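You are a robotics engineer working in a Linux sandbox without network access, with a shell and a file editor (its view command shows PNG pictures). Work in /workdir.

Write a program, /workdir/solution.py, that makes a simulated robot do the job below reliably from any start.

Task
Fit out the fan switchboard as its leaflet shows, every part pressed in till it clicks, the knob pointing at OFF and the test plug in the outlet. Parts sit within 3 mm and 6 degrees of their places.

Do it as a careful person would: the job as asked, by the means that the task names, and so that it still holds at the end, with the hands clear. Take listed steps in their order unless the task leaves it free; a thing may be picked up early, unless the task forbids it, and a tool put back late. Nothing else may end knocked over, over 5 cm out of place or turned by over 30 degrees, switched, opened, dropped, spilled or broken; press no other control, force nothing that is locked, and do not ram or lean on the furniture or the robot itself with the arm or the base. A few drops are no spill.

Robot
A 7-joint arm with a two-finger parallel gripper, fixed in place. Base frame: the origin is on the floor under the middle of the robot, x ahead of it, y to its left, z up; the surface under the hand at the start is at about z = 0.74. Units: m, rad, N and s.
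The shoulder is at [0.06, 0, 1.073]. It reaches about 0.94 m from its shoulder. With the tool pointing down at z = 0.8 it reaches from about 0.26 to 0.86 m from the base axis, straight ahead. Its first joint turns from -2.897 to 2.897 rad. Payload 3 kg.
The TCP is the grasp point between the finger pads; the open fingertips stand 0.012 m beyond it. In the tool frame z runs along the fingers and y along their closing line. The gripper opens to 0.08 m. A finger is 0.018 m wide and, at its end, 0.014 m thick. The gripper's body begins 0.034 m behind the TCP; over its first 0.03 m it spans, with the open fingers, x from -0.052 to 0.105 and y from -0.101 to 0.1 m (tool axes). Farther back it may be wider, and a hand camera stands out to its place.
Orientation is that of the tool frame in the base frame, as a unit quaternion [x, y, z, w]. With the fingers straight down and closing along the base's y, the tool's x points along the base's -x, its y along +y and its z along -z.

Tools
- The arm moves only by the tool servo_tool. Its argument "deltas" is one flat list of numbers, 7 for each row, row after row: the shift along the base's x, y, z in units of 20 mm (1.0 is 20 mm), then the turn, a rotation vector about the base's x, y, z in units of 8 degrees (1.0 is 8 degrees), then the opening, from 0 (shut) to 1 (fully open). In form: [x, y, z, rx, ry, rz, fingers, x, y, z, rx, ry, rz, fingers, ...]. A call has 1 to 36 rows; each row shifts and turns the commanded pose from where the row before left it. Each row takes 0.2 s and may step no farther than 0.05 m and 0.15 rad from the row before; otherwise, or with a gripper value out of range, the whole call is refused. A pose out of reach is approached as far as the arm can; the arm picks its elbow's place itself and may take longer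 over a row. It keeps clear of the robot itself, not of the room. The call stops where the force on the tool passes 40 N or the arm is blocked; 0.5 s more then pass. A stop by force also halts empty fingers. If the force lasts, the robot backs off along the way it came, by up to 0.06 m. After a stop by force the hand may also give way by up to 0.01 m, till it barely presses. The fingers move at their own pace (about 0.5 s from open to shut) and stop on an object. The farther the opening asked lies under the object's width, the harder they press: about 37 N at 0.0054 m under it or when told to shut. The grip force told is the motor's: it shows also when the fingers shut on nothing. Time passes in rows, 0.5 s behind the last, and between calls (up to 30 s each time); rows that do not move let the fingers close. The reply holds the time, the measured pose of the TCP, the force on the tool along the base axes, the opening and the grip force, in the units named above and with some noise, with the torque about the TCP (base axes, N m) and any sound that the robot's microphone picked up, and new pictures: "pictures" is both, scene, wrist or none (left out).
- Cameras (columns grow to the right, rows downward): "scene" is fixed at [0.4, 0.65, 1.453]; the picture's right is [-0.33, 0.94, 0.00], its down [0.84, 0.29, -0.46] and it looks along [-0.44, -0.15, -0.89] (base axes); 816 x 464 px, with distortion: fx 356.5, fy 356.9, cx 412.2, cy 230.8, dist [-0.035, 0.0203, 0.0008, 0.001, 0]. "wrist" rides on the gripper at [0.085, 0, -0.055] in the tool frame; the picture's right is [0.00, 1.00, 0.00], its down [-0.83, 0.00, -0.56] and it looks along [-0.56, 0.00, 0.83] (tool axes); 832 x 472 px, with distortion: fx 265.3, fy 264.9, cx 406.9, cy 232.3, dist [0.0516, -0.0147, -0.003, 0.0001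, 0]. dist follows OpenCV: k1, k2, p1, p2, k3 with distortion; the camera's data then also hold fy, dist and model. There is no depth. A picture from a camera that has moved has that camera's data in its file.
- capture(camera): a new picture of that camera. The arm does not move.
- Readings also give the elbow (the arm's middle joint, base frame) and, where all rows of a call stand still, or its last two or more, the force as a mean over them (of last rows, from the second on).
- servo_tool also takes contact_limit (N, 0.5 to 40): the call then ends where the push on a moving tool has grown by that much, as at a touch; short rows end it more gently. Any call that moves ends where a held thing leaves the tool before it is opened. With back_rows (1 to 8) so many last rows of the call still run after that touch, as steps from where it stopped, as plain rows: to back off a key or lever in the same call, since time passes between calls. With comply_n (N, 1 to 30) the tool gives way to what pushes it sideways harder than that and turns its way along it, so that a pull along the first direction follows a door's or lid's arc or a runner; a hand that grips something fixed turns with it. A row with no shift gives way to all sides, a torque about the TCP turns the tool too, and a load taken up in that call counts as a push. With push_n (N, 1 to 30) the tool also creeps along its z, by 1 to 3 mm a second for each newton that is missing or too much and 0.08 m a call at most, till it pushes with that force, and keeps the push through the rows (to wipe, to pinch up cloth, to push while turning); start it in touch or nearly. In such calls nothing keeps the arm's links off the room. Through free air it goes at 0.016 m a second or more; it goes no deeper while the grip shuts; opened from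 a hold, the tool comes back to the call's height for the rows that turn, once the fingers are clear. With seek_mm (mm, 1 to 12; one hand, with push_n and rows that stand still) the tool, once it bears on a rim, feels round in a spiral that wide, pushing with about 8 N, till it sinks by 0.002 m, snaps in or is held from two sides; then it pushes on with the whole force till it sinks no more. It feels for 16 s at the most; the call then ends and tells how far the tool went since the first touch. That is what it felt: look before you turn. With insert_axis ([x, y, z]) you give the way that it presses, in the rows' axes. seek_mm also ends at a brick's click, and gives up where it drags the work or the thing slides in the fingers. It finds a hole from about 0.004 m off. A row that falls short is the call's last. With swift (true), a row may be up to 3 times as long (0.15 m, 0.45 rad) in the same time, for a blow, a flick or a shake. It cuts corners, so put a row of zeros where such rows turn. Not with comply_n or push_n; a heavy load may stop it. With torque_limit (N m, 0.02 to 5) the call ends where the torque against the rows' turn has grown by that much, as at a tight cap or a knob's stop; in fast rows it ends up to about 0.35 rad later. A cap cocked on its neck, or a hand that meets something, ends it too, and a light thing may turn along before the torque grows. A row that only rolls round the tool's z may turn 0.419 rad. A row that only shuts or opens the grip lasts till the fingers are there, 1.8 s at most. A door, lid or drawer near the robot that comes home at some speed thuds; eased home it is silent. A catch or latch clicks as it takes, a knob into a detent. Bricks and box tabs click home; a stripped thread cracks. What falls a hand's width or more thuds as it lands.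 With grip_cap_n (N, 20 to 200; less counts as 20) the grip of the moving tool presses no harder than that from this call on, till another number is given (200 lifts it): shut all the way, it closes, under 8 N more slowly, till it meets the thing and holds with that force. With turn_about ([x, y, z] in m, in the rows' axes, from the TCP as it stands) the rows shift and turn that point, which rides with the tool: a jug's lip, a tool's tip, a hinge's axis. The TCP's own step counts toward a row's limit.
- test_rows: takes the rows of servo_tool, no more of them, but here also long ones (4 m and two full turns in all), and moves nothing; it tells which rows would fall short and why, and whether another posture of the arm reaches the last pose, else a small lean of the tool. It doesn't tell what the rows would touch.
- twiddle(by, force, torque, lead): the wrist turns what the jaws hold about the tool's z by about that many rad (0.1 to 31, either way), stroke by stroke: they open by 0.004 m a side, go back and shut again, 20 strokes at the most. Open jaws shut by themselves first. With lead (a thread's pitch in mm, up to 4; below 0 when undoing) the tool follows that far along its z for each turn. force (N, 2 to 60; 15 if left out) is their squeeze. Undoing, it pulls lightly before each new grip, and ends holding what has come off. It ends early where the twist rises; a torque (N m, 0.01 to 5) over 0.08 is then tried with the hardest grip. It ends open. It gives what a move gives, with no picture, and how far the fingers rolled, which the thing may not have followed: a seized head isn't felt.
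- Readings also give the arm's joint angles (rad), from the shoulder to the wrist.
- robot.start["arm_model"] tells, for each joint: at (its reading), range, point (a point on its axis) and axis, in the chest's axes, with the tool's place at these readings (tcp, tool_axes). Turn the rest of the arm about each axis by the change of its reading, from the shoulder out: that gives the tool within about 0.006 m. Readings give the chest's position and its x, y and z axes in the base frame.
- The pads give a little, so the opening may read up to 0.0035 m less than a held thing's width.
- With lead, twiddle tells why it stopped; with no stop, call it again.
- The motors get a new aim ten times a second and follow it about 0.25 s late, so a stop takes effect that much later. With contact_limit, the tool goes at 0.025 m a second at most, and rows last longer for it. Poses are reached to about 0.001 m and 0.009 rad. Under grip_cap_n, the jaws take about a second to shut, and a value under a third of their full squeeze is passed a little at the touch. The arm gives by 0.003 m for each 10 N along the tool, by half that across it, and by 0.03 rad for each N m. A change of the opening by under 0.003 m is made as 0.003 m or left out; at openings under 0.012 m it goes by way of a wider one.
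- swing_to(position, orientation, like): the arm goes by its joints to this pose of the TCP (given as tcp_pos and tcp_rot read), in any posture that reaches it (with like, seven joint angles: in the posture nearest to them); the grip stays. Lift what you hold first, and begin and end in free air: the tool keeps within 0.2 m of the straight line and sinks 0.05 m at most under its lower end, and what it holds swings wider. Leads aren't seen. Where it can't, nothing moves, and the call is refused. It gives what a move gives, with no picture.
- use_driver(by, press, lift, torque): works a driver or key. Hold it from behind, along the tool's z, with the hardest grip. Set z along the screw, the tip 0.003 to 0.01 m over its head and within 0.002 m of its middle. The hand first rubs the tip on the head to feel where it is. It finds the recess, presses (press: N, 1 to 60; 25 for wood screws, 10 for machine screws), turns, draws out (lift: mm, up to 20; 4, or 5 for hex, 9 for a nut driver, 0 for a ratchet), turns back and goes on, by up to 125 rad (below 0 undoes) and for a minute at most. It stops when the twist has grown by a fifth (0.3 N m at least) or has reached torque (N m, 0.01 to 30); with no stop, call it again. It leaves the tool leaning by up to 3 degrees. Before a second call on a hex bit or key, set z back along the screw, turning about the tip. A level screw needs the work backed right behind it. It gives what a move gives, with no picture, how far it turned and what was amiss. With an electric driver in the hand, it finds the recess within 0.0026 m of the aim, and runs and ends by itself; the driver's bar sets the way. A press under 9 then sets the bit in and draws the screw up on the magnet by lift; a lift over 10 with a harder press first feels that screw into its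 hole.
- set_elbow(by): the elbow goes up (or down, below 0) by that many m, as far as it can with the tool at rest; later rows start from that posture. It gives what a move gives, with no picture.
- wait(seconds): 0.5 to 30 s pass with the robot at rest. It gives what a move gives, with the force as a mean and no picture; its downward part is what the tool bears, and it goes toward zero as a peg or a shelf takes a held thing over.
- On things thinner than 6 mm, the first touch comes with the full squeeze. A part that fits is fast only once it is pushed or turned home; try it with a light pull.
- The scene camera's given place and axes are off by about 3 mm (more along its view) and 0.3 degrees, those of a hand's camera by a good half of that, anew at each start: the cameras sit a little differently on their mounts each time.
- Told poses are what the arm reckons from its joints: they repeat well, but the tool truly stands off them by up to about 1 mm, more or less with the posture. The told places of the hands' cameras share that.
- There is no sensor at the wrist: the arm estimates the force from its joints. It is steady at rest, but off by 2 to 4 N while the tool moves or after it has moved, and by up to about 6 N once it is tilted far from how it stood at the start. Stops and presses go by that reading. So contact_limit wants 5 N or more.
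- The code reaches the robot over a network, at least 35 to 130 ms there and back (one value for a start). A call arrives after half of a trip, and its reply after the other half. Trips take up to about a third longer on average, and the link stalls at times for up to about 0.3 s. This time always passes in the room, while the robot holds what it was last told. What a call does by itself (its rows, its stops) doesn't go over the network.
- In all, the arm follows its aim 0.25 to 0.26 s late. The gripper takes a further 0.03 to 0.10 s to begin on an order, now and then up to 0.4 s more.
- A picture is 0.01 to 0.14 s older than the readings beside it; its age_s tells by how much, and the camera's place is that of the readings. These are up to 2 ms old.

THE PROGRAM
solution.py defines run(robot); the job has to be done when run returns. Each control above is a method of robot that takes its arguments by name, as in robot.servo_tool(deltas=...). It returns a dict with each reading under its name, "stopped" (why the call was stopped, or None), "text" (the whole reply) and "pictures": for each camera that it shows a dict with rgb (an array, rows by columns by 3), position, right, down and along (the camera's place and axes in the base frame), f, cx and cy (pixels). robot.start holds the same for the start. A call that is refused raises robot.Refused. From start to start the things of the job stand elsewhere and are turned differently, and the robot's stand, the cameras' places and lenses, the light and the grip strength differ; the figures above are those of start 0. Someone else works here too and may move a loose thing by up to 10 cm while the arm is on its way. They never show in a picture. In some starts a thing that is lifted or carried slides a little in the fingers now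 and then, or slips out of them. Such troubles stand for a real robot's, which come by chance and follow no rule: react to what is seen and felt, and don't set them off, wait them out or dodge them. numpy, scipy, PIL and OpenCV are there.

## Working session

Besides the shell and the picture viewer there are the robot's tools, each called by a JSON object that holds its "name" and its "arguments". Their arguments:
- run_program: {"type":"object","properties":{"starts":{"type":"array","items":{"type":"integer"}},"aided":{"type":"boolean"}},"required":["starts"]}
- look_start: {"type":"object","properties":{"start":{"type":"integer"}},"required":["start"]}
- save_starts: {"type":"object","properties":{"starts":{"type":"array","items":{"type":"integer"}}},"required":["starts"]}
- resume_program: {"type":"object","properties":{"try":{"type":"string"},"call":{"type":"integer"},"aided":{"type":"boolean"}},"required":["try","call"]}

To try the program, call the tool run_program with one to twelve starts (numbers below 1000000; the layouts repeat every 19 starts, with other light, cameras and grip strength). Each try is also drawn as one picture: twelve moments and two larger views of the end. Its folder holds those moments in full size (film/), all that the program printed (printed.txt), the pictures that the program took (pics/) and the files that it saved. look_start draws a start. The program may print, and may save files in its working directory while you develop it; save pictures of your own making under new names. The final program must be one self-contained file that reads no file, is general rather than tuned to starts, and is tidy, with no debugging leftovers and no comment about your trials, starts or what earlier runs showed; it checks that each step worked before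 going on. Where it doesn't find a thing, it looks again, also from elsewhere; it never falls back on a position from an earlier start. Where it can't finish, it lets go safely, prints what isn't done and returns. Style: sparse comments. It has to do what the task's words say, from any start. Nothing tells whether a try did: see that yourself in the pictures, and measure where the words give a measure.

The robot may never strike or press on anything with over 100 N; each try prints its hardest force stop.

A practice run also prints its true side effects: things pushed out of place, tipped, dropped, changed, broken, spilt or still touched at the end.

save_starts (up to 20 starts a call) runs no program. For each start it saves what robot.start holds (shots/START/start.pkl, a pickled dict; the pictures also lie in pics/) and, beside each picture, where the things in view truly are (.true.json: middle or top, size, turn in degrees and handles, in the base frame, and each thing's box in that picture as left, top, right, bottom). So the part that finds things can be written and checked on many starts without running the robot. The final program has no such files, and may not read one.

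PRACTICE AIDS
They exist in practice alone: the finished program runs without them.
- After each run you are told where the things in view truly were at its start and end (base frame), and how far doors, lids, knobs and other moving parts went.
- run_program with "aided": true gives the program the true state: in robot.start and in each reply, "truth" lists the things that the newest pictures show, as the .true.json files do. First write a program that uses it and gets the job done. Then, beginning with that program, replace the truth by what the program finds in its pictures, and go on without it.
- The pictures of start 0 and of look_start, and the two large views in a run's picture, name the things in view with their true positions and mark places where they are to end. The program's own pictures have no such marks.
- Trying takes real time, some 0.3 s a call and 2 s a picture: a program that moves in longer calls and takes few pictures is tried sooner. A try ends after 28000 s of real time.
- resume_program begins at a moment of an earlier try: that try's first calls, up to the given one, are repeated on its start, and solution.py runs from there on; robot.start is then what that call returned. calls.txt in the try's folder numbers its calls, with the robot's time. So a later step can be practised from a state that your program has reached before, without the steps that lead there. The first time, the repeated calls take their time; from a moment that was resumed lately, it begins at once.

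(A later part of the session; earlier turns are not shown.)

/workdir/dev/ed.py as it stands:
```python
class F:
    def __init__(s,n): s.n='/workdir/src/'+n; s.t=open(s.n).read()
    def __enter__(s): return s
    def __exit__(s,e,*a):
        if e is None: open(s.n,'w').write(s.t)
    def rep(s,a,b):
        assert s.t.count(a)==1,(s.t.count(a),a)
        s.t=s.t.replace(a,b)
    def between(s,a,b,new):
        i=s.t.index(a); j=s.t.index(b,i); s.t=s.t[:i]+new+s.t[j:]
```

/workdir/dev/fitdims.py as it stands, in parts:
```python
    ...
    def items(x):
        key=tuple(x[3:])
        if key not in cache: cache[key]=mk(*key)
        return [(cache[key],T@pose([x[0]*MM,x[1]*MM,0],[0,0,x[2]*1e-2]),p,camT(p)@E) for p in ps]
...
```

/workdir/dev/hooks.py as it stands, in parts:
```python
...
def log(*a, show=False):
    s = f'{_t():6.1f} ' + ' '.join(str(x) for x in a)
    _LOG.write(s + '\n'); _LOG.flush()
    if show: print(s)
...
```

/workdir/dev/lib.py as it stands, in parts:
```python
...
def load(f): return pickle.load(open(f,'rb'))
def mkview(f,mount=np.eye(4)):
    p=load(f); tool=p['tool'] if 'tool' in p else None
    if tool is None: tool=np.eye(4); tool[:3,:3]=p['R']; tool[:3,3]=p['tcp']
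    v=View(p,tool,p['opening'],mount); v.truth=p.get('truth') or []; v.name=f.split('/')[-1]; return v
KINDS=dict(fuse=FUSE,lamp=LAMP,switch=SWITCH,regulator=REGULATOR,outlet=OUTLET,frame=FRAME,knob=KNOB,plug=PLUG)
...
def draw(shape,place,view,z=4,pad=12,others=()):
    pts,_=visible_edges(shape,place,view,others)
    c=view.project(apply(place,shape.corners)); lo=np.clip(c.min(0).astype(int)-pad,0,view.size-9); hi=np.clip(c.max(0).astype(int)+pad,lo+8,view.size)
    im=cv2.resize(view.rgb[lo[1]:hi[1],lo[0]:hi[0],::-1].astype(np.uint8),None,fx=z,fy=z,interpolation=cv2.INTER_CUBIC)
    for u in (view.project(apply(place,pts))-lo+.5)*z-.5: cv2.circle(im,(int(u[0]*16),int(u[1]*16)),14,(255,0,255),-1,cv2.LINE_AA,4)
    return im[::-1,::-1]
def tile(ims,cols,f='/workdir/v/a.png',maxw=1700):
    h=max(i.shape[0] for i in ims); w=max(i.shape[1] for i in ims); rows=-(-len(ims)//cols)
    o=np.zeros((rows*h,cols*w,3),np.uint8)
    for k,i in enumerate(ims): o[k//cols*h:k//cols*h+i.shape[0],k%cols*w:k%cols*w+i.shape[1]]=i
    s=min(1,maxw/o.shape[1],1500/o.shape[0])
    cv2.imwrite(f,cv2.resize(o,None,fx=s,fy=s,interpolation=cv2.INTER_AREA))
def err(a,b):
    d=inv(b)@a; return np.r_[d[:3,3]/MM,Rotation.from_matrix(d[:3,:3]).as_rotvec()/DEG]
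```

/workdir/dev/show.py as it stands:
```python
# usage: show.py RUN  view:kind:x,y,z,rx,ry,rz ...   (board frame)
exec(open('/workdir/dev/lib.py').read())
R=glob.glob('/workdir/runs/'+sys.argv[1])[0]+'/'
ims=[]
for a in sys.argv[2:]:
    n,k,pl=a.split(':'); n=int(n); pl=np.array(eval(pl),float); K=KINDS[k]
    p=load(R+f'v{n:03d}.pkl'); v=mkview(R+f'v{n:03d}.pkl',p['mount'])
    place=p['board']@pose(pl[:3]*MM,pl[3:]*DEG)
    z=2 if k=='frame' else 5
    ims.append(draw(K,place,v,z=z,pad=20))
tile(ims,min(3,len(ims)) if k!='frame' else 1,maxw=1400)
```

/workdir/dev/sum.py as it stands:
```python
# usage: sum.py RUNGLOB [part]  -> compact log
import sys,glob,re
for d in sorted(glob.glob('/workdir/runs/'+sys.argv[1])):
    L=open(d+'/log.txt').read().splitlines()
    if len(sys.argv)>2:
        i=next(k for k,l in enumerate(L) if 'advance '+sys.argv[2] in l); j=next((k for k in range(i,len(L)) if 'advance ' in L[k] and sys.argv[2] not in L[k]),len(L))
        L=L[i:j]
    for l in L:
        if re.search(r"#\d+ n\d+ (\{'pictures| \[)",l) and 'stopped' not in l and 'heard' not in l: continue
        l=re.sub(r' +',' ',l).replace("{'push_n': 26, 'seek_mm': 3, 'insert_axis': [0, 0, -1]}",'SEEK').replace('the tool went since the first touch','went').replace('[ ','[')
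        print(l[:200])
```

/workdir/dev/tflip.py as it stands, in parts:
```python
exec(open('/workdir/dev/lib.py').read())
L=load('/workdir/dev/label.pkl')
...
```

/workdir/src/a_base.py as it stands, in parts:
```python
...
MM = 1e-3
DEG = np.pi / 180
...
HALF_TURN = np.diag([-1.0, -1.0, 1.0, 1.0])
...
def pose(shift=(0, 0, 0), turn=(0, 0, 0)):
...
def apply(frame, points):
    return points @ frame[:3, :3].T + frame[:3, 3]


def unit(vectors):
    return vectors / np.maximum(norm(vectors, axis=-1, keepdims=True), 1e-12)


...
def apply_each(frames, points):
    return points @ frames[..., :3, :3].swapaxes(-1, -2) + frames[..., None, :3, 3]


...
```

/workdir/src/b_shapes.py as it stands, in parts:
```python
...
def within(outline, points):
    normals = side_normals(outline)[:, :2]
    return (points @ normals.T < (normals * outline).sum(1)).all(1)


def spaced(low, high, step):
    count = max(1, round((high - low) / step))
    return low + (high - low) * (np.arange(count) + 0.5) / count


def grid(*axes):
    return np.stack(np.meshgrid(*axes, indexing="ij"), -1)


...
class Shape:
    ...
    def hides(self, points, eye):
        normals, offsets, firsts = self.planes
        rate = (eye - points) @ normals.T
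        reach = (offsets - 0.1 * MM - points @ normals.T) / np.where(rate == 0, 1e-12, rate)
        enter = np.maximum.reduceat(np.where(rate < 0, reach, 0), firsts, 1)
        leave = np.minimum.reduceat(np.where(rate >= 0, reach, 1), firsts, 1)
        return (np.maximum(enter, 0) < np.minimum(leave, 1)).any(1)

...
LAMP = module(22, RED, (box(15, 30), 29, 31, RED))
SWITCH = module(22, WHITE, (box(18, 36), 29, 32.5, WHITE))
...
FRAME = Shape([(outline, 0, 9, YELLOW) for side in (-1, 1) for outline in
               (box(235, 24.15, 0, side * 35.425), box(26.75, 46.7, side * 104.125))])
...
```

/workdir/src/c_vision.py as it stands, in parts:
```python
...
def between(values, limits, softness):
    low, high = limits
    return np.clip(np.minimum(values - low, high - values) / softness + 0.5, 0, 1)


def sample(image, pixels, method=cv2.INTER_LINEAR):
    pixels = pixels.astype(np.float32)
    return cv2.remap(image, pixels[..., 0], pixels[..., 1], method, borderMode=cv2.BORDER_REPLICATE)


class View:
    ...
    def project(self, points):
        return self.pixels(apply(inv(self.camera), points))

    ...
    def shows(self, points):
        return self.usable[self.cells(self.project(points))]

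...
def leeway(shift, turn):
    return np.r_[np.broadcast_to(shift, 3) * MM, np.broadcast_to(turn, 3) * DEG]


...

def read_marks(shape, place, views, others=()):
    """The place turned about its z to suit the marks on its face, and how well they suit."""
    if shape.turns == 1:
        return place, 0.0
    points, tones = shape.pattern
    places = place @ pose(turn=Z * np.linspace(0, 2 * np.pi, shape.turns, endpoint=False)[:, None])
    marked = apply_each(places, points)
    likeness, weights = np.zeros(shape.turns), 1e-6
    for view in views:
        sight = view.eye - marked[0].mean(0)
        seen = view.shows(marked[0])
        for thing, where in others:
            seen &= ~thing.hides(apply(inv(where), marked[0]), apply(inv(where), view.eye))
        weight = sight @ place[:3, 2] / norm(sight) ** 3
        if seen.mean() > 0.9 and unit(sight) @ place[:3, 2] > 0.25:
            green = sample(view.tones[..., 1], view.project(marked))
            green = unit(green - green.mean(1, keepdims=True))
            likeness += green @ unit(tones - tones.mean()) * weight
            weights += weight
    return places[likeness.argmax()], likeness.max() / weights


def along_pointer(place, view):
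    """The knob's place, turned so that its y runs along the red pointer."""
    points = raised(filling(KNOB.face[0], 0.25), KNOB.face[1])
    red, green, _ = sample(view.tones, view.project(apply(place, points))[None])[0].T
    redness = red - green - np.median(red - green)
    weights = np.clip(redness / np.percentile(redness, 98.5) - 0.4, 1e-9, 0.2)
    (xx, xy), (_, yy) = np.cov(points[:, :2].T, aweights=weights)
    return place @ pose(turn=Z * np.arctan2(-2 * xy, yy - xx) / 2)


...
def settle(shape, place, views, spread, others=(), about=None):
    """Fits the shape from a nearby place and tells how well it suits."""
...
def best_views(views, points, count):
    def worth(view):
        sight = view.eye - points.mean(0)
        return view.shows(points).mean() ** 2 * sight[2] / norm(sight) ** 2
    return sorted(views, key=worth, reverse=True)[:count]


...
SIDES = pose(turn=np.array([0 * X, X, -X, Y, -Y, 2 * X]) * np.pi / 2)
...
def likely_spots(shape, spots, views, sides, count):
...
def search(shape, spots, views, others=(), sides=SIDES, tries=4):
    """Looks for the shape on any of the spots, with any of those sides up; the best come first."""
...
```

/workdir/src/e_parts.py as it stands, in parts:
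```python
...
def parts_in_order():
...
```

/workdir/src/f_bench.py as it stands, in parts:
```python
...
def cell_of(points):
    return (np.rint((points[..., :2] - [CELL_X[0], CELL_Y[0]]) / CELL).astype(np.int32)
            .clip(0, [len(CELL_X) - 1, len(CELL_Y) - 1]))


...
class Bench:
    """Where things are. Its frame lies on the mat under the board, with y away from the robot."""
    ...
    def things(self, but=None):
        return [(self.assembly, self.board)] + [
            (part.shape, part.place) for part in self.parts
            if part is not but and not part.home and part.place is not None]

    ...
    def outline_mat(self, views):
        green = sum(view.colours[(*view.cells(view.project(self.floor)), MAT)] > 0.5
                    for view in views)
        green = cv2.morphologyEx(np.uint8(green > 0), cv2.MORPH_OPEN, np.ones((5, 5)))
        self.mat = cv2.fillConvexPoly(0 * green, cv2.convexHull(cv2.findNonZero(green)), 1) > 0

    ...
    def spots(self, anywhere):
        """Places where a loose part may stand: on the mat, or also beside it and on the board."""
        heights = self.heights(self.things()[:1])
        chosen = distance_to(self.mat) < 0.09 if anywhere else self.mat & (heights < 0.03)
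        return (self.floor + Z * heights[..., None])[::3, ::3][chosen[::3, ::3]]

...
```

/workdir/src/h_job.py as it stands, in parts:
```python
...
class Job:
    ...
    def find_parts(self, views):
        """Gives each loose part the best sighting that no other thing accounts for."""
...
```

View /workdir/v/a.png

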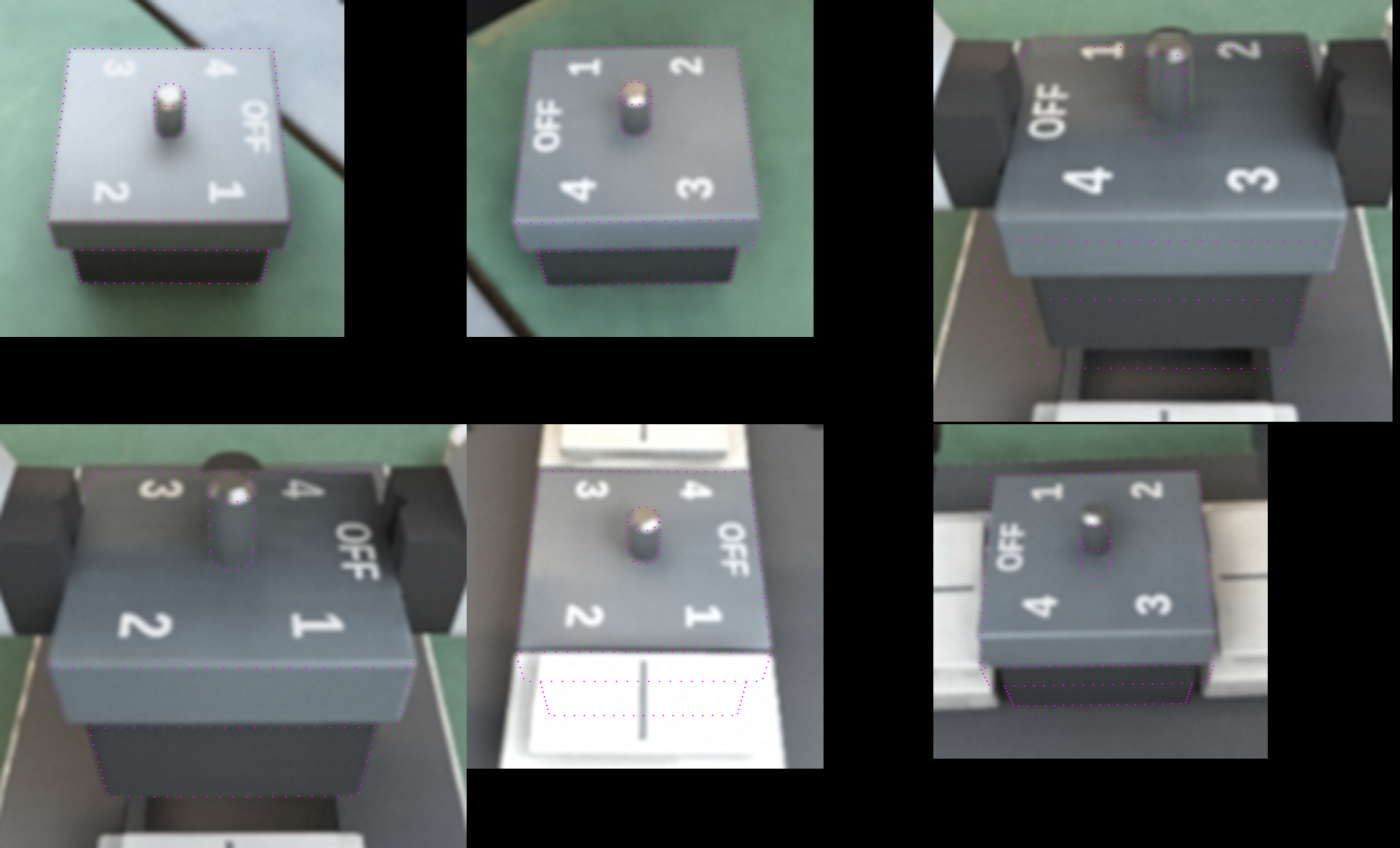

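```bash
cd /workdir && python3 - <<'E'
exec(open('/workdir/dev/ed.py').read())
with F('b_shapes.py') as f:
    f.between('''    @cached_property
    def pattern(self):''','''

def module(''','''    @cached_property
    def pattern(self):
        """A grid over the marked face, which points lie on it, and their tones at each turn."""
        outline, height = self.face
        steps = spaced(outline.min(), outline.max(), 0.8)
        points = grid(steps, steps, [height]).reshape(-1, 3)
        on_face = within(outline, points[:, :2])
        turns = pose(turn=Z * np.linspace(0, 2 * np.pi, self.turns, endpoint=False)[:, None])
        tones = [sum(tone * within(mark, turned[:, :2]) for mark, _, tone in self.marks)
                 for turned in apply_each(inv(turns), points[on_face])]
        return points.reshape(len(steps), -1, 3) * MM, on_face, turns, np.array(tones, float)
''')
with F('c_vision.py') as f:
    f.between('def read_marks(','def along_pointer','''def read_marks(shape, place, views, others=()):
    """The place turned about its z to suit the marks on its face, and how well they suit."""
    if shape.turns == 1:
        return place, 0.0
    points, on_face, turns, tones = shape.pattern
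    marked = apply(place, points.reshape(-1, 3)[on_face])
    likeness, weights = np.zeros(shape.turns), 1e-6
    for view in views:
        seen = view.shows(marked)
        for thing, where in [(shape, place), *others]:
            seen &= ~thing.hides(apply(inv(where), marked), apply(inv(where), view.eye))
        sight = view.eye - marked.mean(0)
        if seen.mean() > 0.8 and unit(sight) @ place[:3, 2] > 0.25:
            green = sample(view.tones[..., 1], view.project(apply(place, points)))
            green.flat[~on_face] = np.median(green.flat[on_face])
            detail = (green - median_filter(green, 17)).flat[on_face][seen]
            limit = np.percentile(np.abs(detail), 95)
            weight = sight @ place[:3, 2] / norm(sight) ** 3
            likeness += weight * unit(tones[:, seen] - tones[:, seen].mean(1, keepdims=True)) @ unit(
                detail.clip(-limit, limit))
            weights += weight
    return place @ turns[likeness.argmax()], likeness.max() / weights


''')
E
cat > dev/cases.py <<'E'
# collect tracked close views from logs: (run, view, part, stage, place(board), e, c, m)
import re,glob,pickle,numpy as np
def cases(pat):
    out=[]
    for d in sorted(glob.glob('/workdir/runs/'+pat)):
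        part=stage=view=None
        for l in open(d+'/log.txt'):
            m=re.match(r'\s*[\d.]+ advance (.*) \(',l)
            if m: part=m.group(1).split()[-1]
            m=re.match(r'\s*[\d.]+ (take|line_up|set_down|inspect|survey) ',l)
            if m: stage=m.group(1)
            m=re.match(r'\s*[\d.]+\s+view (\d+)',l)
            if m: view=int(m.group(1)); first=True
            m=re.match(r'\s*[\d.]+\s+track \[(.*?)\] moved \[(.*?)\] e(\S+) c(\S+) m(\S+)',l)
            if m and first and stage!='survey':
                first=False
                out.append((d,view,part,stage,np.array(m.group(1).split(),float),np.array(m.group(2).split(),float),*map(float,m.groups()[2:])))
    return out
E
cat > dev/tmarks.py <<'E'
exec(open('/workdir/dev/lib.py').read()); exec(open('/workdir/dev/cases.py').read())
import inspect
src=open('/workdir/src/c_vision.py').read(); i=src.index('def read_marks'); j=src.index('def along_pointer')
exec(src[i:j].replace('def read_marks','def rm').replace('return place @ turns[likeness.argmax()], likeness.max() / weights','return likeness/weights'))
for kind in sys.argv[2:]:
  K=KINDS[kind]; out=[]
  for d,n,part,stage,pl,mv,e,c,m in cases(sys.argv[1]):
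    if part!=kind or e<.45: continue
    p=load(d+f'/v{n:03d}.pkl'); v=mkview(d+f'/v{n:03d}.pkl',p['mount'])
    lk=rm(K,p['board']@pose(pl[:3]*MM,pl[3:]*DEG),[v])
    if K.turns>4: lk=np.array([lk[0],*np.sort(lk[K.turns//8:-K.turns//8+1])[-3:]])
    s=np.sort(lk); out.append((s[-1]-s[-2],d[-11:],n,stage,m,lk))
  out.sort(key=lambda x:x[0]); print(kind,len(out),'median best',np.median([o[-1].max() for o in out]).round(2))
  for o in out[:7]+[o for o in out[7:] if o[-1].argmax()]: print('  ',*o[1:])
E
OMP_NUM_THREADS=1 python3 dev/tmarks.py '01[789]*' regulator outlet plug knob
```

```text
regulator 61 median best 0.67
   /019_start7 22 line_up 0.31 [ 0.49  0.02  0.49 -0.04]
   /019_start7 30 line_up 0.35 [ 0.46 -0.03  0.46  0.03]
   /019_start7 26 line_up 0.3 [ 0.44  0.02  0.43 -0.04]
   /018_start2 22 line_up 0.15 [ 0.34 -0.05  0.32 -0.08]
   /019_start8 36 line_up 0.22 [ 0.46 -0.06  0.42 -0.03]
   /018_start2 26 line_up 0.29 [ 0.48 -0.1   0.4  -0.05]
   /018_start4 32 line_up 0.43 [ 0.56 -0.11  0.45 -0.03]
   /019_start6 34 take 0.25 [ 0.47 -0.03  0.64 -0.03]
   /019_start6 32 take 0.27 [ 0.49 -0.06  0.68 -0.04]
outlet 31 median best 0.88
   /019_start7 33 line_up 0.52 [ 0.69  0.09 -0.15  0.01]
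   /017_start0 29 line_up 0.67 [ 0.82  0.14 -0.08  0.18]
   /018_start2 37 line_up 0.73 [ 0.85  0.19 -0.07  0.17]
   /019_start8 38 take 0.83 [ 0.84  0.18 -0.07  0.15]
   /018_start1 27 line_up 0.61 [ 0.84  0.14 -0.09  0.16]
   /017_start3 33 line_up 0.61 [ 0.85  0.15 -0.06  0.18]
   /019_start5 28 line_up 0.77 [ 0.87  0.15 -0.08  0.19]
plug 45 median best 0.81
   /017_start0 38 take 0.0 [0. 0. 0. 0.]
   /017_start0 41 take 0.0 [0. 0. 0. 0.]
   /018_start4 45 set_down 0.0 [0. 0. 0. 0.]
   019_start10 35 set_down 0.0 [0. 0. 0. 0.]
   /018_start2 49 line_up 0.4 [0.49 0.12 0.12 0.14]
   /019_start7 47 line_up 0.66 [0.71 0.09 0.16 0.25]
   /018_start4 47 line_up 0.61 [0.62 0.07 0.08 0.1 ]
knob 43 median best 0.71
   /018_start1 34 line_up 0.55 [0.56 0.21 0.22 0.22]
   /017_start0 36 line_up 0.63 [0.54 0.05 0.05 0.06]
   019_start10 32 line_up 0.69 [0.6  0.08 0.09 0.11]
   /018_start4 42 line_up 0.58 [0.57 0.06 0.06 0.07]
   019_start11 32 line_up 0.48 [0.54 0.01 0.01 0.01]
   /017_start3 41 line_up 0.5 [0.56 0.02 0.02 0.03]
   /019_start5 35 line_up 0.82 [0.59 0.05 0.05 0.06]
```

```bash
cd /workdir && sed -n '/insert fuse/,/advance lamp/p' runs/019_start5/log.txt | sed 's/  */ /g' | cut -c1-210 | head -24; echo; python3 dev/sum.py 019_start8 knob | grep "\*\|snap"; python3 dev/sum.py 019_start8 lamp | grep -v view | head -40
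```

```text
 65.3 insert fuse (call 29)
 69.3 #30 n17 [-78.5 0.9 53.7 179.8 -1. 0. ] miss [ 0.1 -1. -0.7 -0.1 0. 0.6] F [-1.3, -1.9, 2.7] op 44.2 
 69.3 line_up fuse (call 30)
 70.3 #31 n2 {'pictures': 'wrist'} [-78.8 0.8 53.5 179.8 -0.8 0. ] miss [-0.3 0.1 0.2 0. 0. -0.2] F [-1.5, -2.0, 2.7] op 44.2 
 70.3 view 10
 70.3 track [-80.4 -0.4 21.2 -0.4 0.1 -0.5] moved [-1.6 -1.1 0.7 -0.1 0.2 -0.1] e0.49 c0.94 m0.00
 70.3 track [-86.8 1.3 15. 0.7 -1.2 -1.9] moved [-8. 0.5 -5.4 0.8 -1.1 -1.4] e0.58 c0.95 m0.00
 71.9 #32 n4 [-70.3 -0.2 41.7 179.3 2.3 -2.3] miss [ 0.3 0.1 -0.3 0.2 -0.3 -0.2] F [-1.5, 0.4, 2.9] op 44.2 
 89.6 #33 n2 {'push_n': 26, 'seek_mm': 3, 'insert_axis': [0, 0, -1]} [-70.8 -2.8 33.1 179.4 0.8 -1.9] miss [-0.4 2.6 8.6 0.1 0.2 1. ] F [0.0, -0.4, 9.4] op 44.2 ['the tool went since the first touch: [-0.003, 0
 90.5 #34 n1 [-70.8 -2.8 33.1 179.4 1.9 -1.5] miss [-0. 0. -2.5 0.1 0.2 -0.7] F [-1.9, -1.6, 14.0] op 44.2 
 91.2 #35 n1 [-70.9 -2.9 33. 179.6 1.8 -1.2] miss [-0.1 0.1 -2.4 0.2 0.2 0.1] F [-3.2, -3.3, 18.0] op 44.2 
 92.0 #36 n1 [-70.9 -2.9 32.9 179.6 1.9 -1.5] miss [-0. 0. -2.4 0. -0.2 -0.1] F [-6.6, -2.9, 24.1] op 44.2 
 92.8 #37 n1 [-71.3 -2.9 32.6 179.6 1.9 -1.5] miss [-0.4 0. -2.2 0. 0. 0. ] F [-8.2, -3.5, 28.8] op 44.2 
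 93.5 #38 n1 [-71.1 -2.8 32.3 179.5 1.8 -1.6] miss [ 0.2 -0.1 -2.2 -0.1 -0.1 0.1] F [-9.1, -4.4, 32.8] op 44.2 
 94.3 #39 n1 [-71.2 -2.8 32.4 179.4 2. -1.6] miss [ 0.1 -0.1 10.8 -0.2 -0. -0.2] F [-0.6, -1.2, 11.4] op 44.2 
 96.1 #40 n1 [-70.7 -3.3 32.2 179.4 2. -1.5] miss [ 0.5 0.5 0.2 0.1 0.1 -0. ] F [-0.3, 0.0, 1.4] op 49.0 
 97.4 #41 n4 [-71.1 -4.6 73.8 179.3 2.5 -2.3] miss [-0.5 1.2 3.4 -0.2 -0.5 -0.3] F [-1.0, -1.0, -0.3] op 49.0 
 97.4 inspect fuse (call 41)
 98.4 #42 n2 {'pictures': 'wrist'} [-71.3 -4.5 73.7 179.3 2.8 -2.3] miss [-0.2 -0.1 0.1 -0. 0. -0.2] F [-1.0, -1.0, -0.3] op 49.0 
 98.4 view 11
 98.4 track [-73.3 -4.4 -0.3 0.2 -1.5 1.3] moved [ 6.6 -1.5 5.6 -0.1 -1.4 1.4] e0.74 c0.83 m0.00
 98.4 NOT HOME fuse no click [ 5.5 -4.4 17.7 0.2 -1.5 1.3]
 98.4 advance fuse (call 42)
 98.4 take fuse (call 42)

 388.8 #189 n2 SEEK [-0.1 0.7 31.4 -173.8 -44.6 0.6] miss [-0.4 -0.2 11.8 0.8 -0.2 0. ] F [-1.7, 0.1, 1.4] op 22.9 ['went: [-0.0008, 0.0002, -0.00', 'heard: snap', 'stopped in row 2: it sank and bears
 389.8 #190 n1 [-0.1 0.4 30.4 -173.8 -44.6 0.6] miss [-0.1 0.3 1. -0. -0. 0. ] F [-1.4, 0.2, 2.0] op 27.8 ['heard: snap']
 74.2 advance lamp (call 37)
 74.2 take lamp (call 37)
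 74.2 TROUBLE the hand finds no way to take the lamp
 74.2 free_hand (call 37)
 79.4 advance lamp (call 38)
 79.4 survey (call 38)
 107.3 board [564.3 215.3 779.5] mount [-0.1 1.1 -0.9 0.1 -0.1 0.1]
 107.3 lamp [244.9 277.6 -41.9 6.6 -0.4 -86.8]
 107.3 first switch [23.7 -171.3 -38.6 -0.1 -0.4 37.9]
 107.3 second switch [-219.5 -172.9 -38.8 -1.4 0.5 29.6]
 107.3 regulator [163.7 32.9 -39.9 -0.8 0.1 -23.6]
 107.3 outlet [-146.5 -119.5 -38.9 -0.7 -0.7 -157.9]
 107.3 cover frame [-92. 147. -39.7 -0.2 -0. -7. ]
 107.3 knob [-195.2 -35.9 -39. 4.1 -2.4 173.8]
 107.3 test plug [114.7 156.5 -38.6 -1.8 9. 148.9]
 107.3 take lamp (call 59)
 107.3 TROUBLE the hand finds no way to take the lamp
 107.3 free_hand (call 59)
 107.3 advance lamp (call 59)
 107.3 survey (call 59)
 156.6 board [564.2 215.3 778.2] mount [0.1 0.4 0.5 0.1 -0.1 0.1]
 156.6 lamp [92.9 -146.5 -39.7 -1.1 -0. -9.1]
 156.6 first switch [23.6 -171.3 -39.3 -0.3 -0.3 37.8]
 156.6 second switch [-219.3 -172.8 -39.2 -1.2 0.3 29.8]
 156.6 regulator [163.5 33.1 -40.1 -0.6 0.4 -23.9]
 156.6 outlet [-146.5 -119.4 -39.4 -0.5 -0.9 -157.8]
 156.6 cover frame [-92. 146.9 -39.6 -0. 0.3 173. ]
 156.6 knob [-195.2 -36.1 -39.6 2.7 -0.5 174.6]
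 156.6 test plug [114.9 156.4 -38.1 -2.1 8.9 148.8]
 156.6 take lamp (call 80)
 156.6 plan lamp grip [0. 0. -33. -0. -0. -180.] gap 58 rest None 0.1s
 178.3 track [91.3 -146.7 -41. -1. 0.5 -8.3] moved [-1.6 -0.4 -1.4 0.1 0.5 0.8] e0.66 c0.84 m0.00
 181.2 #84 n4 {'contact_limit': 8} [92. -145.7 -8. -179.4 13.3 0.3] miss [0.3 -0.6 -0.1 0.2 0.2 0.2] F [-0.8, -0.3, 2.6] op 58.0 
 184.0 insert lamp (call 86)
 186.7 line_up lamp (call 87)
 187.6 track [-57.7 -0. 20.6 0.9 -0.3 -0. ] moved [-0.9 -0.9 0.5 -0. -0.3 -0. ] e0.71 c0.90 m0.00
 187.6 track [-57.6 -0.3 20.7 0.2 -0.2 0.1] moved [-0.8 -0.8 0.7 0.2 -0.3 0.2] e0.67 c0.90 m0.00
 192.2 #90 n2 SEEK [-57.2 0.2 14.5 -179.9 -0.5 0.6] miss [-0.7 0.9 20.3 -0.2 -0. 0. ] F [-0.1, 0.5, 2.8] op 43.9 ['went: [-0.0007, 0.0003, -0.01', 'heard: snap', 'stopped in row 2: the force on the to
 194.8 inspect lamp (call 92)
 195.8 track [-57.1 -0.4 -17.5 0.4 0.5 0.2] moved [-0.8 -0.4 0.5 0.4 0.5 0.2] e0.72 c0.87 m0.00
```

```bash
cd /workdir && python3 dev/show.py 019_start5 10:fuse:-80.4,-0.4,21.2,-0.4,0.1,-0.5 10:fuse:-86.8,1.3,15,0.7,-1.2,-1.9 && cat > dev/tsurv.py <<'E'
# usage: tsurv.py RUN FIRSTVIEW kind
exec(open('/workdir/dev/lib.py').read())
R=glob.glob('/workdir/runs/'+sys.argv[1])[0]+'/'; n0=int(sys.argv[2])
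p=load(R+f'v{n0+7:03d}.pkl'); vs=[mkview(R+f'v{i:03d}.pkl',p['mount']) for i in range(n0,n0+7)]
b=Bench(p['board'],parts_in_order()); b.outline_mat(vs); K=KINDS[sys.argv[3]]
ims=[]
for rep in range(2):
  for s in search(K,b.spots(False),vs,b.things()):
    print(err(s.place,b.board),f'{s.merit:.2f} e{s.edges:.2f} c{s.colour:.2f}')
    if rep==0: ims.append(draw(K,s.place,best_views(vs,apply(s.place,K.corners),1)[0],pad=30,z=3))
tile(ims,6,'/workdir/v/b.png')
E
OMP_NUM_THREADS=1 python3 dev/tsurv.py 019_start8 2 lamp
```

```text
[  92.79 -146.66  -39.37   -1.01    0.26   -9.18] 1.38 e0.66 c0.72
[  92.79 -146.66  -39.37    0.37    1.48  170.79] 1.37 e0.66 c0.72
[  92.8  -146.66  -39.36    0.34    1.5   170.78] 1.37 e0.65 c0.72
[ -58.47 -138.7    -7.48  151.91  -94.94    6.34] 0.81 e0.45 c0.36
[ -58.04 -139.84   -8.99   95.05  151.8     2.18] 0.76 e0.39 c0.38
[ -58.02 -139.82   -9.05 -151.57   94.85   -1.3 ] 0.76 e0.38 c0.38
[ 180.6  -214.87  -28.82   70.17   71.06  -65.11] 0.73 e0.21 c0.52
[ 181.01 -212.98  -28.92   63.57  -63.49   75.75] 0.73 e0.21 c0.52
[ 181.27 -210.98  -27.58   60.98  -61.16   76.38] 0.69 e0.18 c0.51
[ 24.23 247.07 -16.31 -87.06  -5.97   6.23] 0.56 e0.34 c0.21
[  14.36  252.09  -20.86   -0.22 -118.81 -128.12] 0.48 e0.29 c0.19
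[  7.31 280.14 -24.83  89.33  56.   -79.86] 0.42 e0.27 c0.15
[  92.8  -146.66  -39.36   -1.01    0.22   -9.23] 1.37 e0.66 c0.72
[  92.8  -146.65  -39.36   -1.      0.23   -9.2 ] 1.37 e0.65 c0.72
[  92.8  -146.65  -39.36    0.34    1.49  170.79] 1.37 e0.65 c0.72
[-362.64  219.04  -24.39  -75.69  -71.36  -70.62] 0.81 e0.47 c0.34
[ -58.21 -139.69   -8.35 -150.72   93.91   -4.04] 0.79 e0.41 c0.38
[-371.59  221.93  -21.26    1.48  126.51  127.71] 0.79 e0.42 c0.37
[ -58.05 -139.82   -9.     94.72  151.83    1.82] 0.77 e0.39 c0.38
[ -58.04 -139.83   -8.99 -151.47   94.75   -1.43] 0.76 e0.39 c0.38
[-370.65  225.14  -39.65  -64.2    64.19   73.56] 0.72 e0.41 c0.31
[  13.31  267.07   -7.41   93.17 -147.96   16.41] 0.52 e0.31 c0.21
[-15.2  272.26 -16.4   51.34  84.5   82.47] 0.46 e0.29 c0.17
[ 15.66 247.14 -15.96 -89.6  -11.93   6.3 ] 0.43 e0.25 c0.18
```

View /workdir/v/a.png

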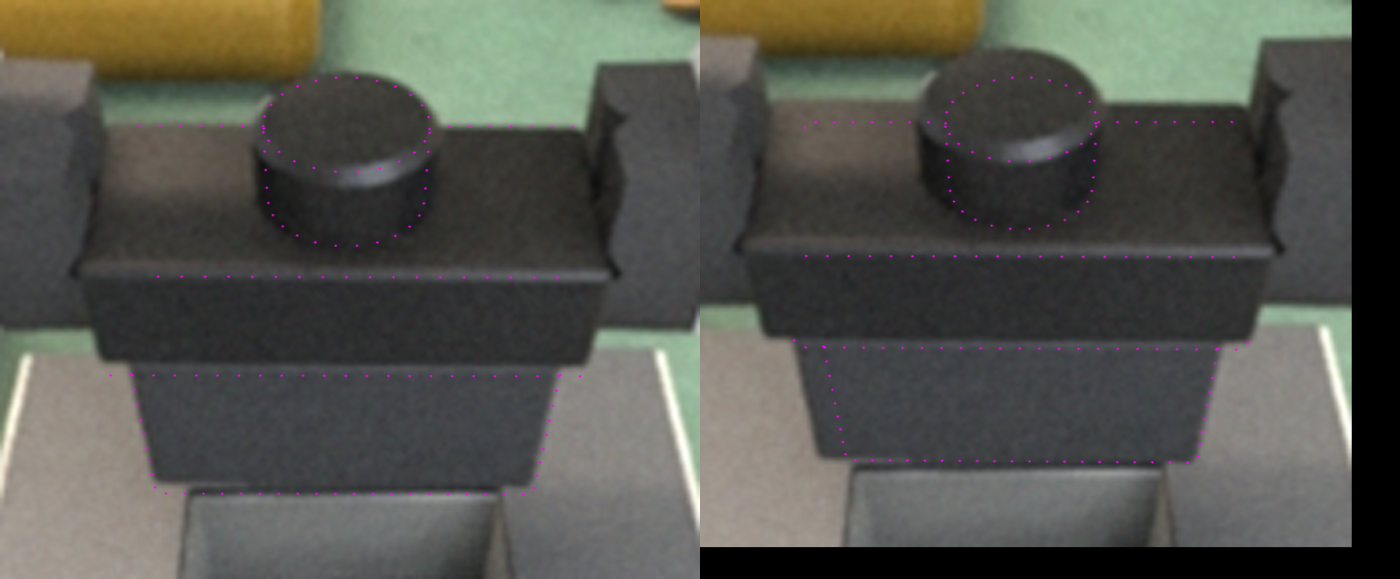

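View /workdir/v/b.png

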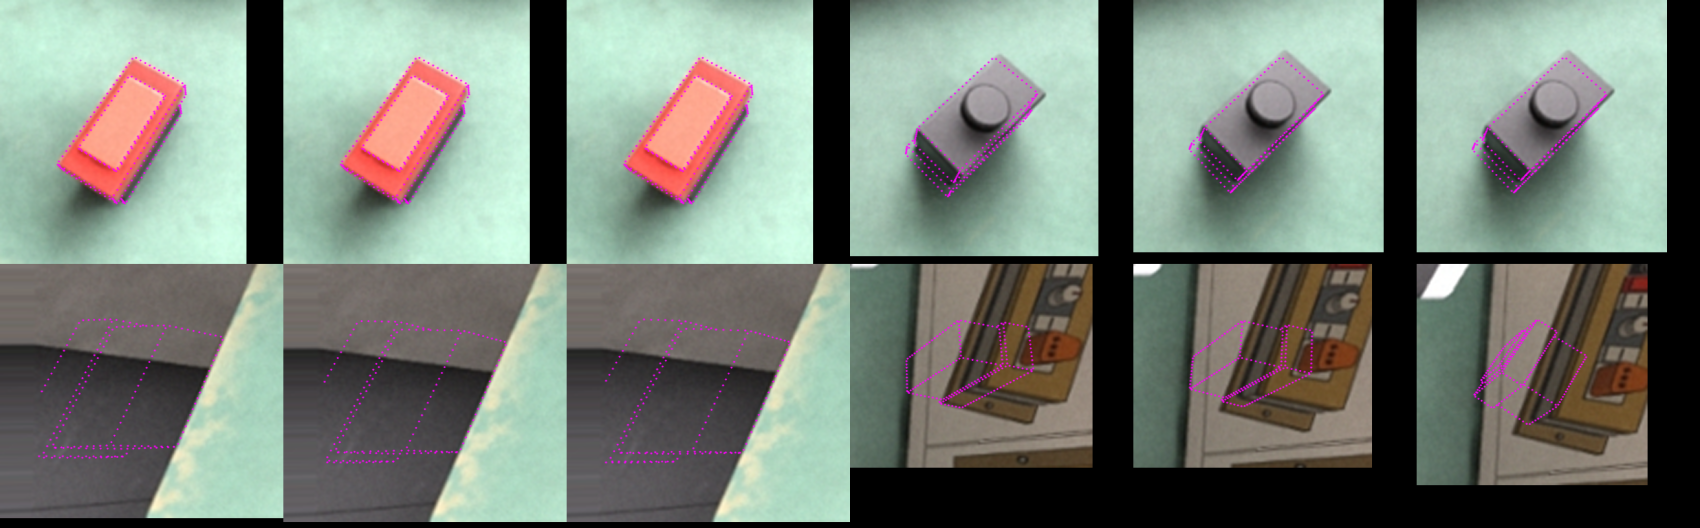

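```bash
cd /workdir && grep -A10 " board \[" runs/019_start8/log.txt | head -11 | cut -c1-100; cat > dev/tsurv2.py <<'E'
# usage: tsurv2.py RUN FIRSTVIEW nhome
exec(open('/workdir/dev/lib.py').read())
R=glob.glob('/workdir/runs/'+sys.argv[1])[0]+'/'; n0=int(sys.argv[2])
p=load(R+f'v{n0+7:03d}.pkl'); vs=[mkview(R+f'v{i:03d}.pkl',p['mount']) for i in range(n0,n0+7)]
class Rb: start=dict(opening=.08)
j=Job(Rb); j.bench=b=Bench(p['board'],j.parts); b.outline_mat(vs)
for q in j.parts[:int(sys.argv[3])]: q.home=True
_s=search; names={v:k for k,v in KINDS.items()}; ims=[]
def search(shape,*a,**k):
    r=_s(shape,*a,**k); last=None
    for s in r:
        if s.merit>1.0 and (last is None or norm((last-s.place)[:3,3])>.01):
            print(names[shape],err(s.place,b.board).round(),f'{s.merit:.2f} e{s.edges:.2f} c{s.colour:.2f}'); last=s.place
            if shape is KINDS[sys.argv[4]]: ims.extend(draw(shape,s.place,v,pad=30,z=3) for v in best_views(vs,apply(s.place,shape.corners),2))
    return r
j.find_parts(vs)
for q in j.parts: print(' ->',q.name,None if q.place is None else err(q.place,b.board).round())
tile(ims,6)
E
OMP_NUM_THREADS=1 python3 dev/tsurv2.py 019_start8 12 1 lamp
```

```text
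  30.7  board [564.3 215.3 779.1] mount [-0.4  0.7 -0.4  0.1 -0.   0. ]
  30.7    fuse [ -56.1 -139.3  -39.2   -0.7    0.6  115.6]
  30.7    lamp [245.1 261.1 -17.7 -66.6 -75.6 -71.8]
  30.7    first switch [-219.4 -173.   -38.3   -1.2    0.7   29.4]
  30.7    second switch [  23.8 -171.3  -38.6    0.1   -0.6   37.9]
  30.7    regulator [164.   32.7 -40.2  -1.1  -0.6 -23.4]
  30.7    outlet [-146.5 -119.4  -38.5   -0.5   -0.6 -157.9]
  30.7    cover frame [-92.  147.  -40.   -0.4  -0.   -7. ]
  30.7    knob [-195.5  -36.3  -39.1    5.1   -0.5  174.4]
  30.7    test plug [114.7 156.3 -38.9  -2.    9.2 148.8]
  30.7 take fuse (call 23)
lamp [  93. -147.  -39.   -1.   -1.   -9.] 1.37 e0.67 c0.71
switch [  24. -171.  -39.   -0.   -0.   38.] 1.33 e0.59 c0.74
switch [-149. -110.  -38.   -6.    3.  112.] 1.11 e0.31 c0.80
switch [ 162.   30.  -40.    1.    0. -115.] 1.06 e0.27 c0.79
regulator [164.  33. -40.  -1.   0. -24.] 1.63 e0.82 c0.67
outlet [-147. -119.  -39.   -1.   -1. -158.] 1.75 e0.69 c0.84
outlet [164.  33. -40.   0.   1. 156.] 1.38 e0.71 c0.78
frame [-92. 147. -40.  -0.   0. 173.] 1.80 e0.91 c0.88
knob [-195.  -36.  -39.    4.   -3.  174.] 1.74 e0.75 c0.79
knob [ 99.  44. -36.  -2. -19. 167.] 1.41 e0.71 c0.70
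knob [105.  34. -31. -12.  -2.   2.] 1.30 e0.59 c0.71
knob [ 63.  44. -36.  10. -15. 135.] 1.27 e0.70 c0.57
knob [-46.  44. -31.  15.  -4.  63.] 1.23 e0.48 c0.75
knob [ 71.  44. -32.  12.   9. -65.] 1.23 e0.61 c0.62
knob [-36.  44. -37.  -6.   7. 168.] 1.18 e0.49 c0.69
knob [104.  40. -30.   6. -10. -29.] 1.18 e0.45 c0.73
knob [  61.   45.  -37.    8.   18. -111.] 1.16 e0.60 c0.56
knob [-32.  47. -32.   8. -30. 127.] 1.11 e0.38 c0.73
plug [115. 157. -39.  -2.   9. 149.] 1.65 e0.82 c0.65
 -> fuse None
 -> lamp [  93. -147.  -39.   -1.   -1.   -9.]
 -> first switch [  24. -171.  -39.   -0.   -0.   38.]
 -> second switch None
 -> regulator [164.  33. -40.  -1.   0. -24.]
 -> outlet [-147. -119.  -39.   -1.   -1. -158.]
 -> cover frame [-92. 147. -40.  -0.   0. 173.]
 -> knob [-195.  -36.  -39.    4.   -3.  174.]
 -> test plug [115. 157. -39.  -2.   9. 149.]
```

```bash
cd /workdir && cat > dev/t1.py <<'E'
exec(open('/workdir/dev/lib.py').read())
R='/workdir/runs/019_start8/'; ims=[]
for n0,K,pl in ((2,LAMP,[245.1,261.1,-17.7,-66.6,-75.6,-71.8]),(12,LAMP,[244.9,277.6,-41.9,6.6,-0.4,-86.8]),(12,SWITCH,[-219.5,-172.9,-38.8,-1.4,0.5,29.6]),(2,SWITCH,[-219.5,-172.9,-38.8,-1.4,0.5,29.6])):
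    p=load(R+f'v{n0+7:03d}.pkl'); vs=[mkview(R+f'v{i:03d}.pkl',p['mount']) for i in range(n0,n0+7)]
    b=Bench(p['board'],parts_in_order()); b.outline_mat(vs)
    pl=np.array(pl); place=p['board']@pose(pl[:3]*MM,pl[3:]*DEG)
    near=best_views(vs,apply(place,K.corners),4)
    s=settle(K,place,near,leeway(3,6),b.things())
    print(f'{s.merit:.2f} e{s.edges:.2f} c{s.colour:.2f}',[v.shows(apply(place,K.corners)).mean().round(1) for v in vs], 'mat',b.mat[tuple(cell_of(apply(inv(b.frame),place[:3,3])))])
    ims+=[draw(K,s.place,v,pad=30,z=3) for v in near]
tile(ims,4,maxw=1200)
E
OMP_NUM_THREADS=1 python3 dev/t1.py
```

```text
1.11 e0.38 c0.73 [np.float64(0.0), np.float64(0.0), np.float64(0.0), np.float64(0.0), np.float64(0.8), np.float64(0.0), np.float64(0.0)] mat False
1.44 e0.59 c0.85 [np.float64(0.0), np.float64(0.0), np.float64(0.0), np.float64(0.2), np.float64(0.1), np.float64(0.0), np.float64(0.0)] mat False
1.33 e0.52 c0.81 [np.float64(0.9), np.float64(0.3), np.float64(0.8), np.float64(0.1), np.float64(0.0), np.float64(0.1), np.float64(1.0)] mat True
1.33 e0.52 c0.81 [np.float64(0.8), np.float64(0.5), np.float64(0.9), np.float64(0.2), np.float64(0.0), np.float64(0.0), np.float64(1.0)] mat True
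```

View /workdir/v/a.png

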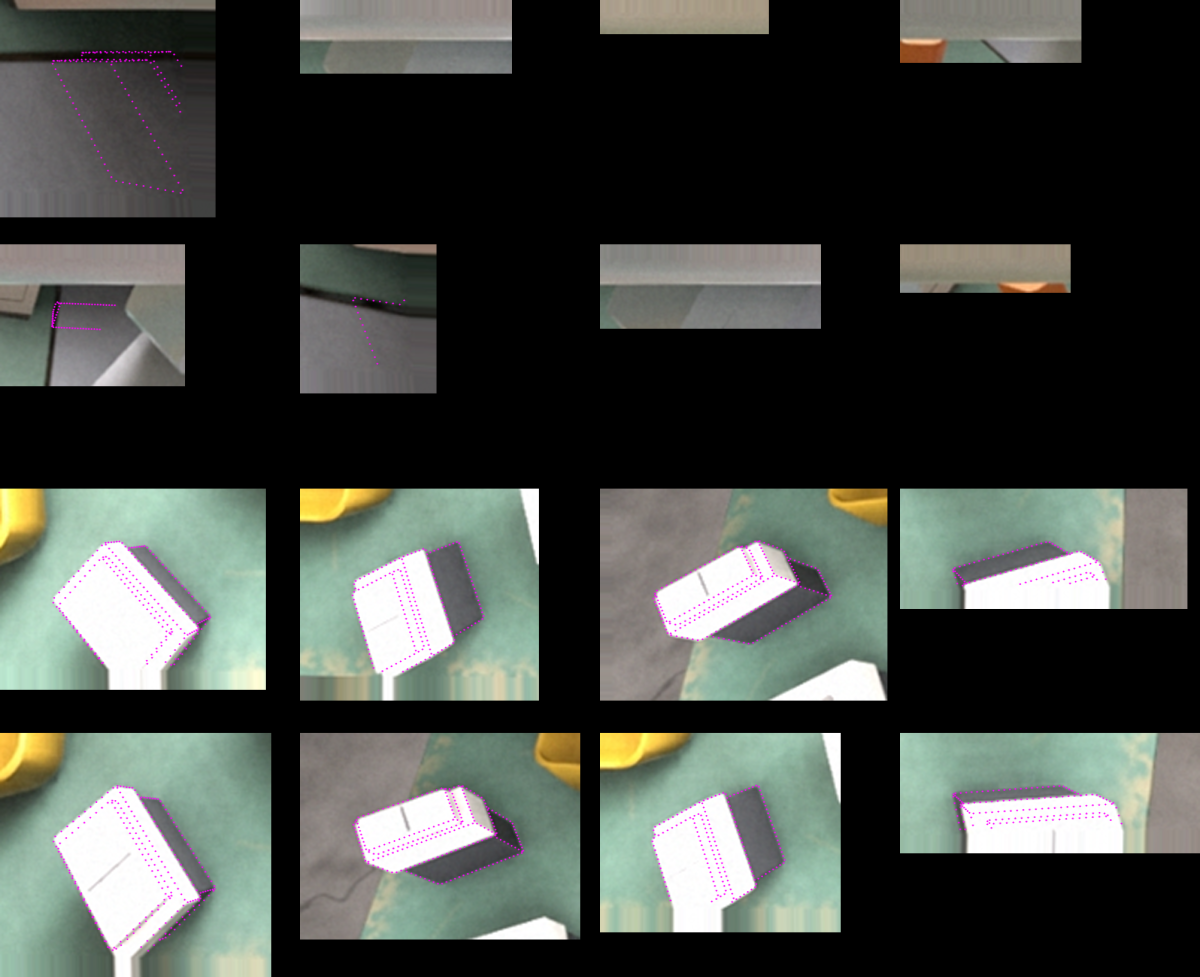

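```bash
cd /workdir && cat > dev/sets.py <<'E'
import re
def live_sets(pat):
    """first surveys of runs: (name, board, views, [(shape,place)] from the layout labels)"""
    L=load('/workdir/dev/label.pkl')
    for d in sorted(glob.glob('/workdir/runs/'+pat)):
        n=int(d.split('start')[1])%19
        p=load(d+'/v009.pkl'); b=p['board']
        if b[:3,1]@b[:3,3]<0: b=b@HALF_TURN
        lb=L[n][0]
        yield d.split('/')[-1],b,[mkview(d+f'/v{i:03d}.pkl',p['mount']) for i in range(2,9)],[(KINDS[t[0]],b@inv(lb)@t[1]) for t in L[n][2]]
NAMES={v:k for k,v in KINDS.items()}
E
cat > dev/trecall.py <<'E'
exec(open('/workdir/dev/lib.py').read()); exec(open('/workdir/dev/sets.py').read())
tot=miss=0; t0=time.process_time()
for name,board,vs,th in live_sets(sys.argv[1]):
    b=Bench(board,parts_in_order()); b.outline_mat(vs); out=[]
    for K in KINDS.values():
        ranks=[]
        for rep in range(3):
            sp=likely_spots(K,b.spots(False),vs,SIDES[:1] if K is FRAME else SIDES,4)
            for k,pl in th:
                if k is K:
                    d=norm(sp[:,:2]-apply(pl,K.middle)[:2],axis=1); ranks.append(d.argmin() if d.min()<.015 else 9)
        tot+=len(ranks); miss+=ranks.count(9)
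        if max(ranks)>(K is SWITCH): out.append(NAMES[K]+':'+''.join(map(str,ranks)))
    print(name,*out,flush=True)
print(miss,tot,time.process_time()-t0)
E
OMP_NUM_THREADS=1 python3 dev/trecall.py '01[789]*'
```

```text
Traceback (most recent call last):
  File "/workdir/dev/trecall.py", line 13, in <module>
    if max(ranks)>(K is SWITCH): out.append(NAMES[K]+':'+''.join(map(str,ranks)))
       ~~~^^^^^^^
ValueError: max() iterable argument is empty
```

```bash
cd /workdir && sed -i 's/if max(ranks)>/if max(ranks,default=0)>/' dev/trecall.py && python3 -c "
exec(open('/workdir/dev/lib.py').read())
L=load('/workdir/dev/label.pkl')
print({n:len(L[n][2]) for n in L})" && OMP_NUM_THREADS=1 python3 dev/trecall.py '01[789]*'
```

```text
{0: 8, 1: 9, 2: 9, 3: 9, 4: 9, 5: 9, 6: 9, 7: 9, 8: 9, 9: 9, 10: 9, 11: 9, 12: 9, 13: 9, 14: 9, 15: 9, 16: 9, 17: 9, 18: 9}
017_start0 switch:010202
017_start3 switch:101090
018_start1
018_start2
018_start4
018_start5 switch:101090 regulator:001
019_start10 switch:020202
019_start11
019_start5 regulator:001
019_start6
019_start7 regulator:110
019_start8 lamp:009 regulator:111
3 321 108.953660633
```

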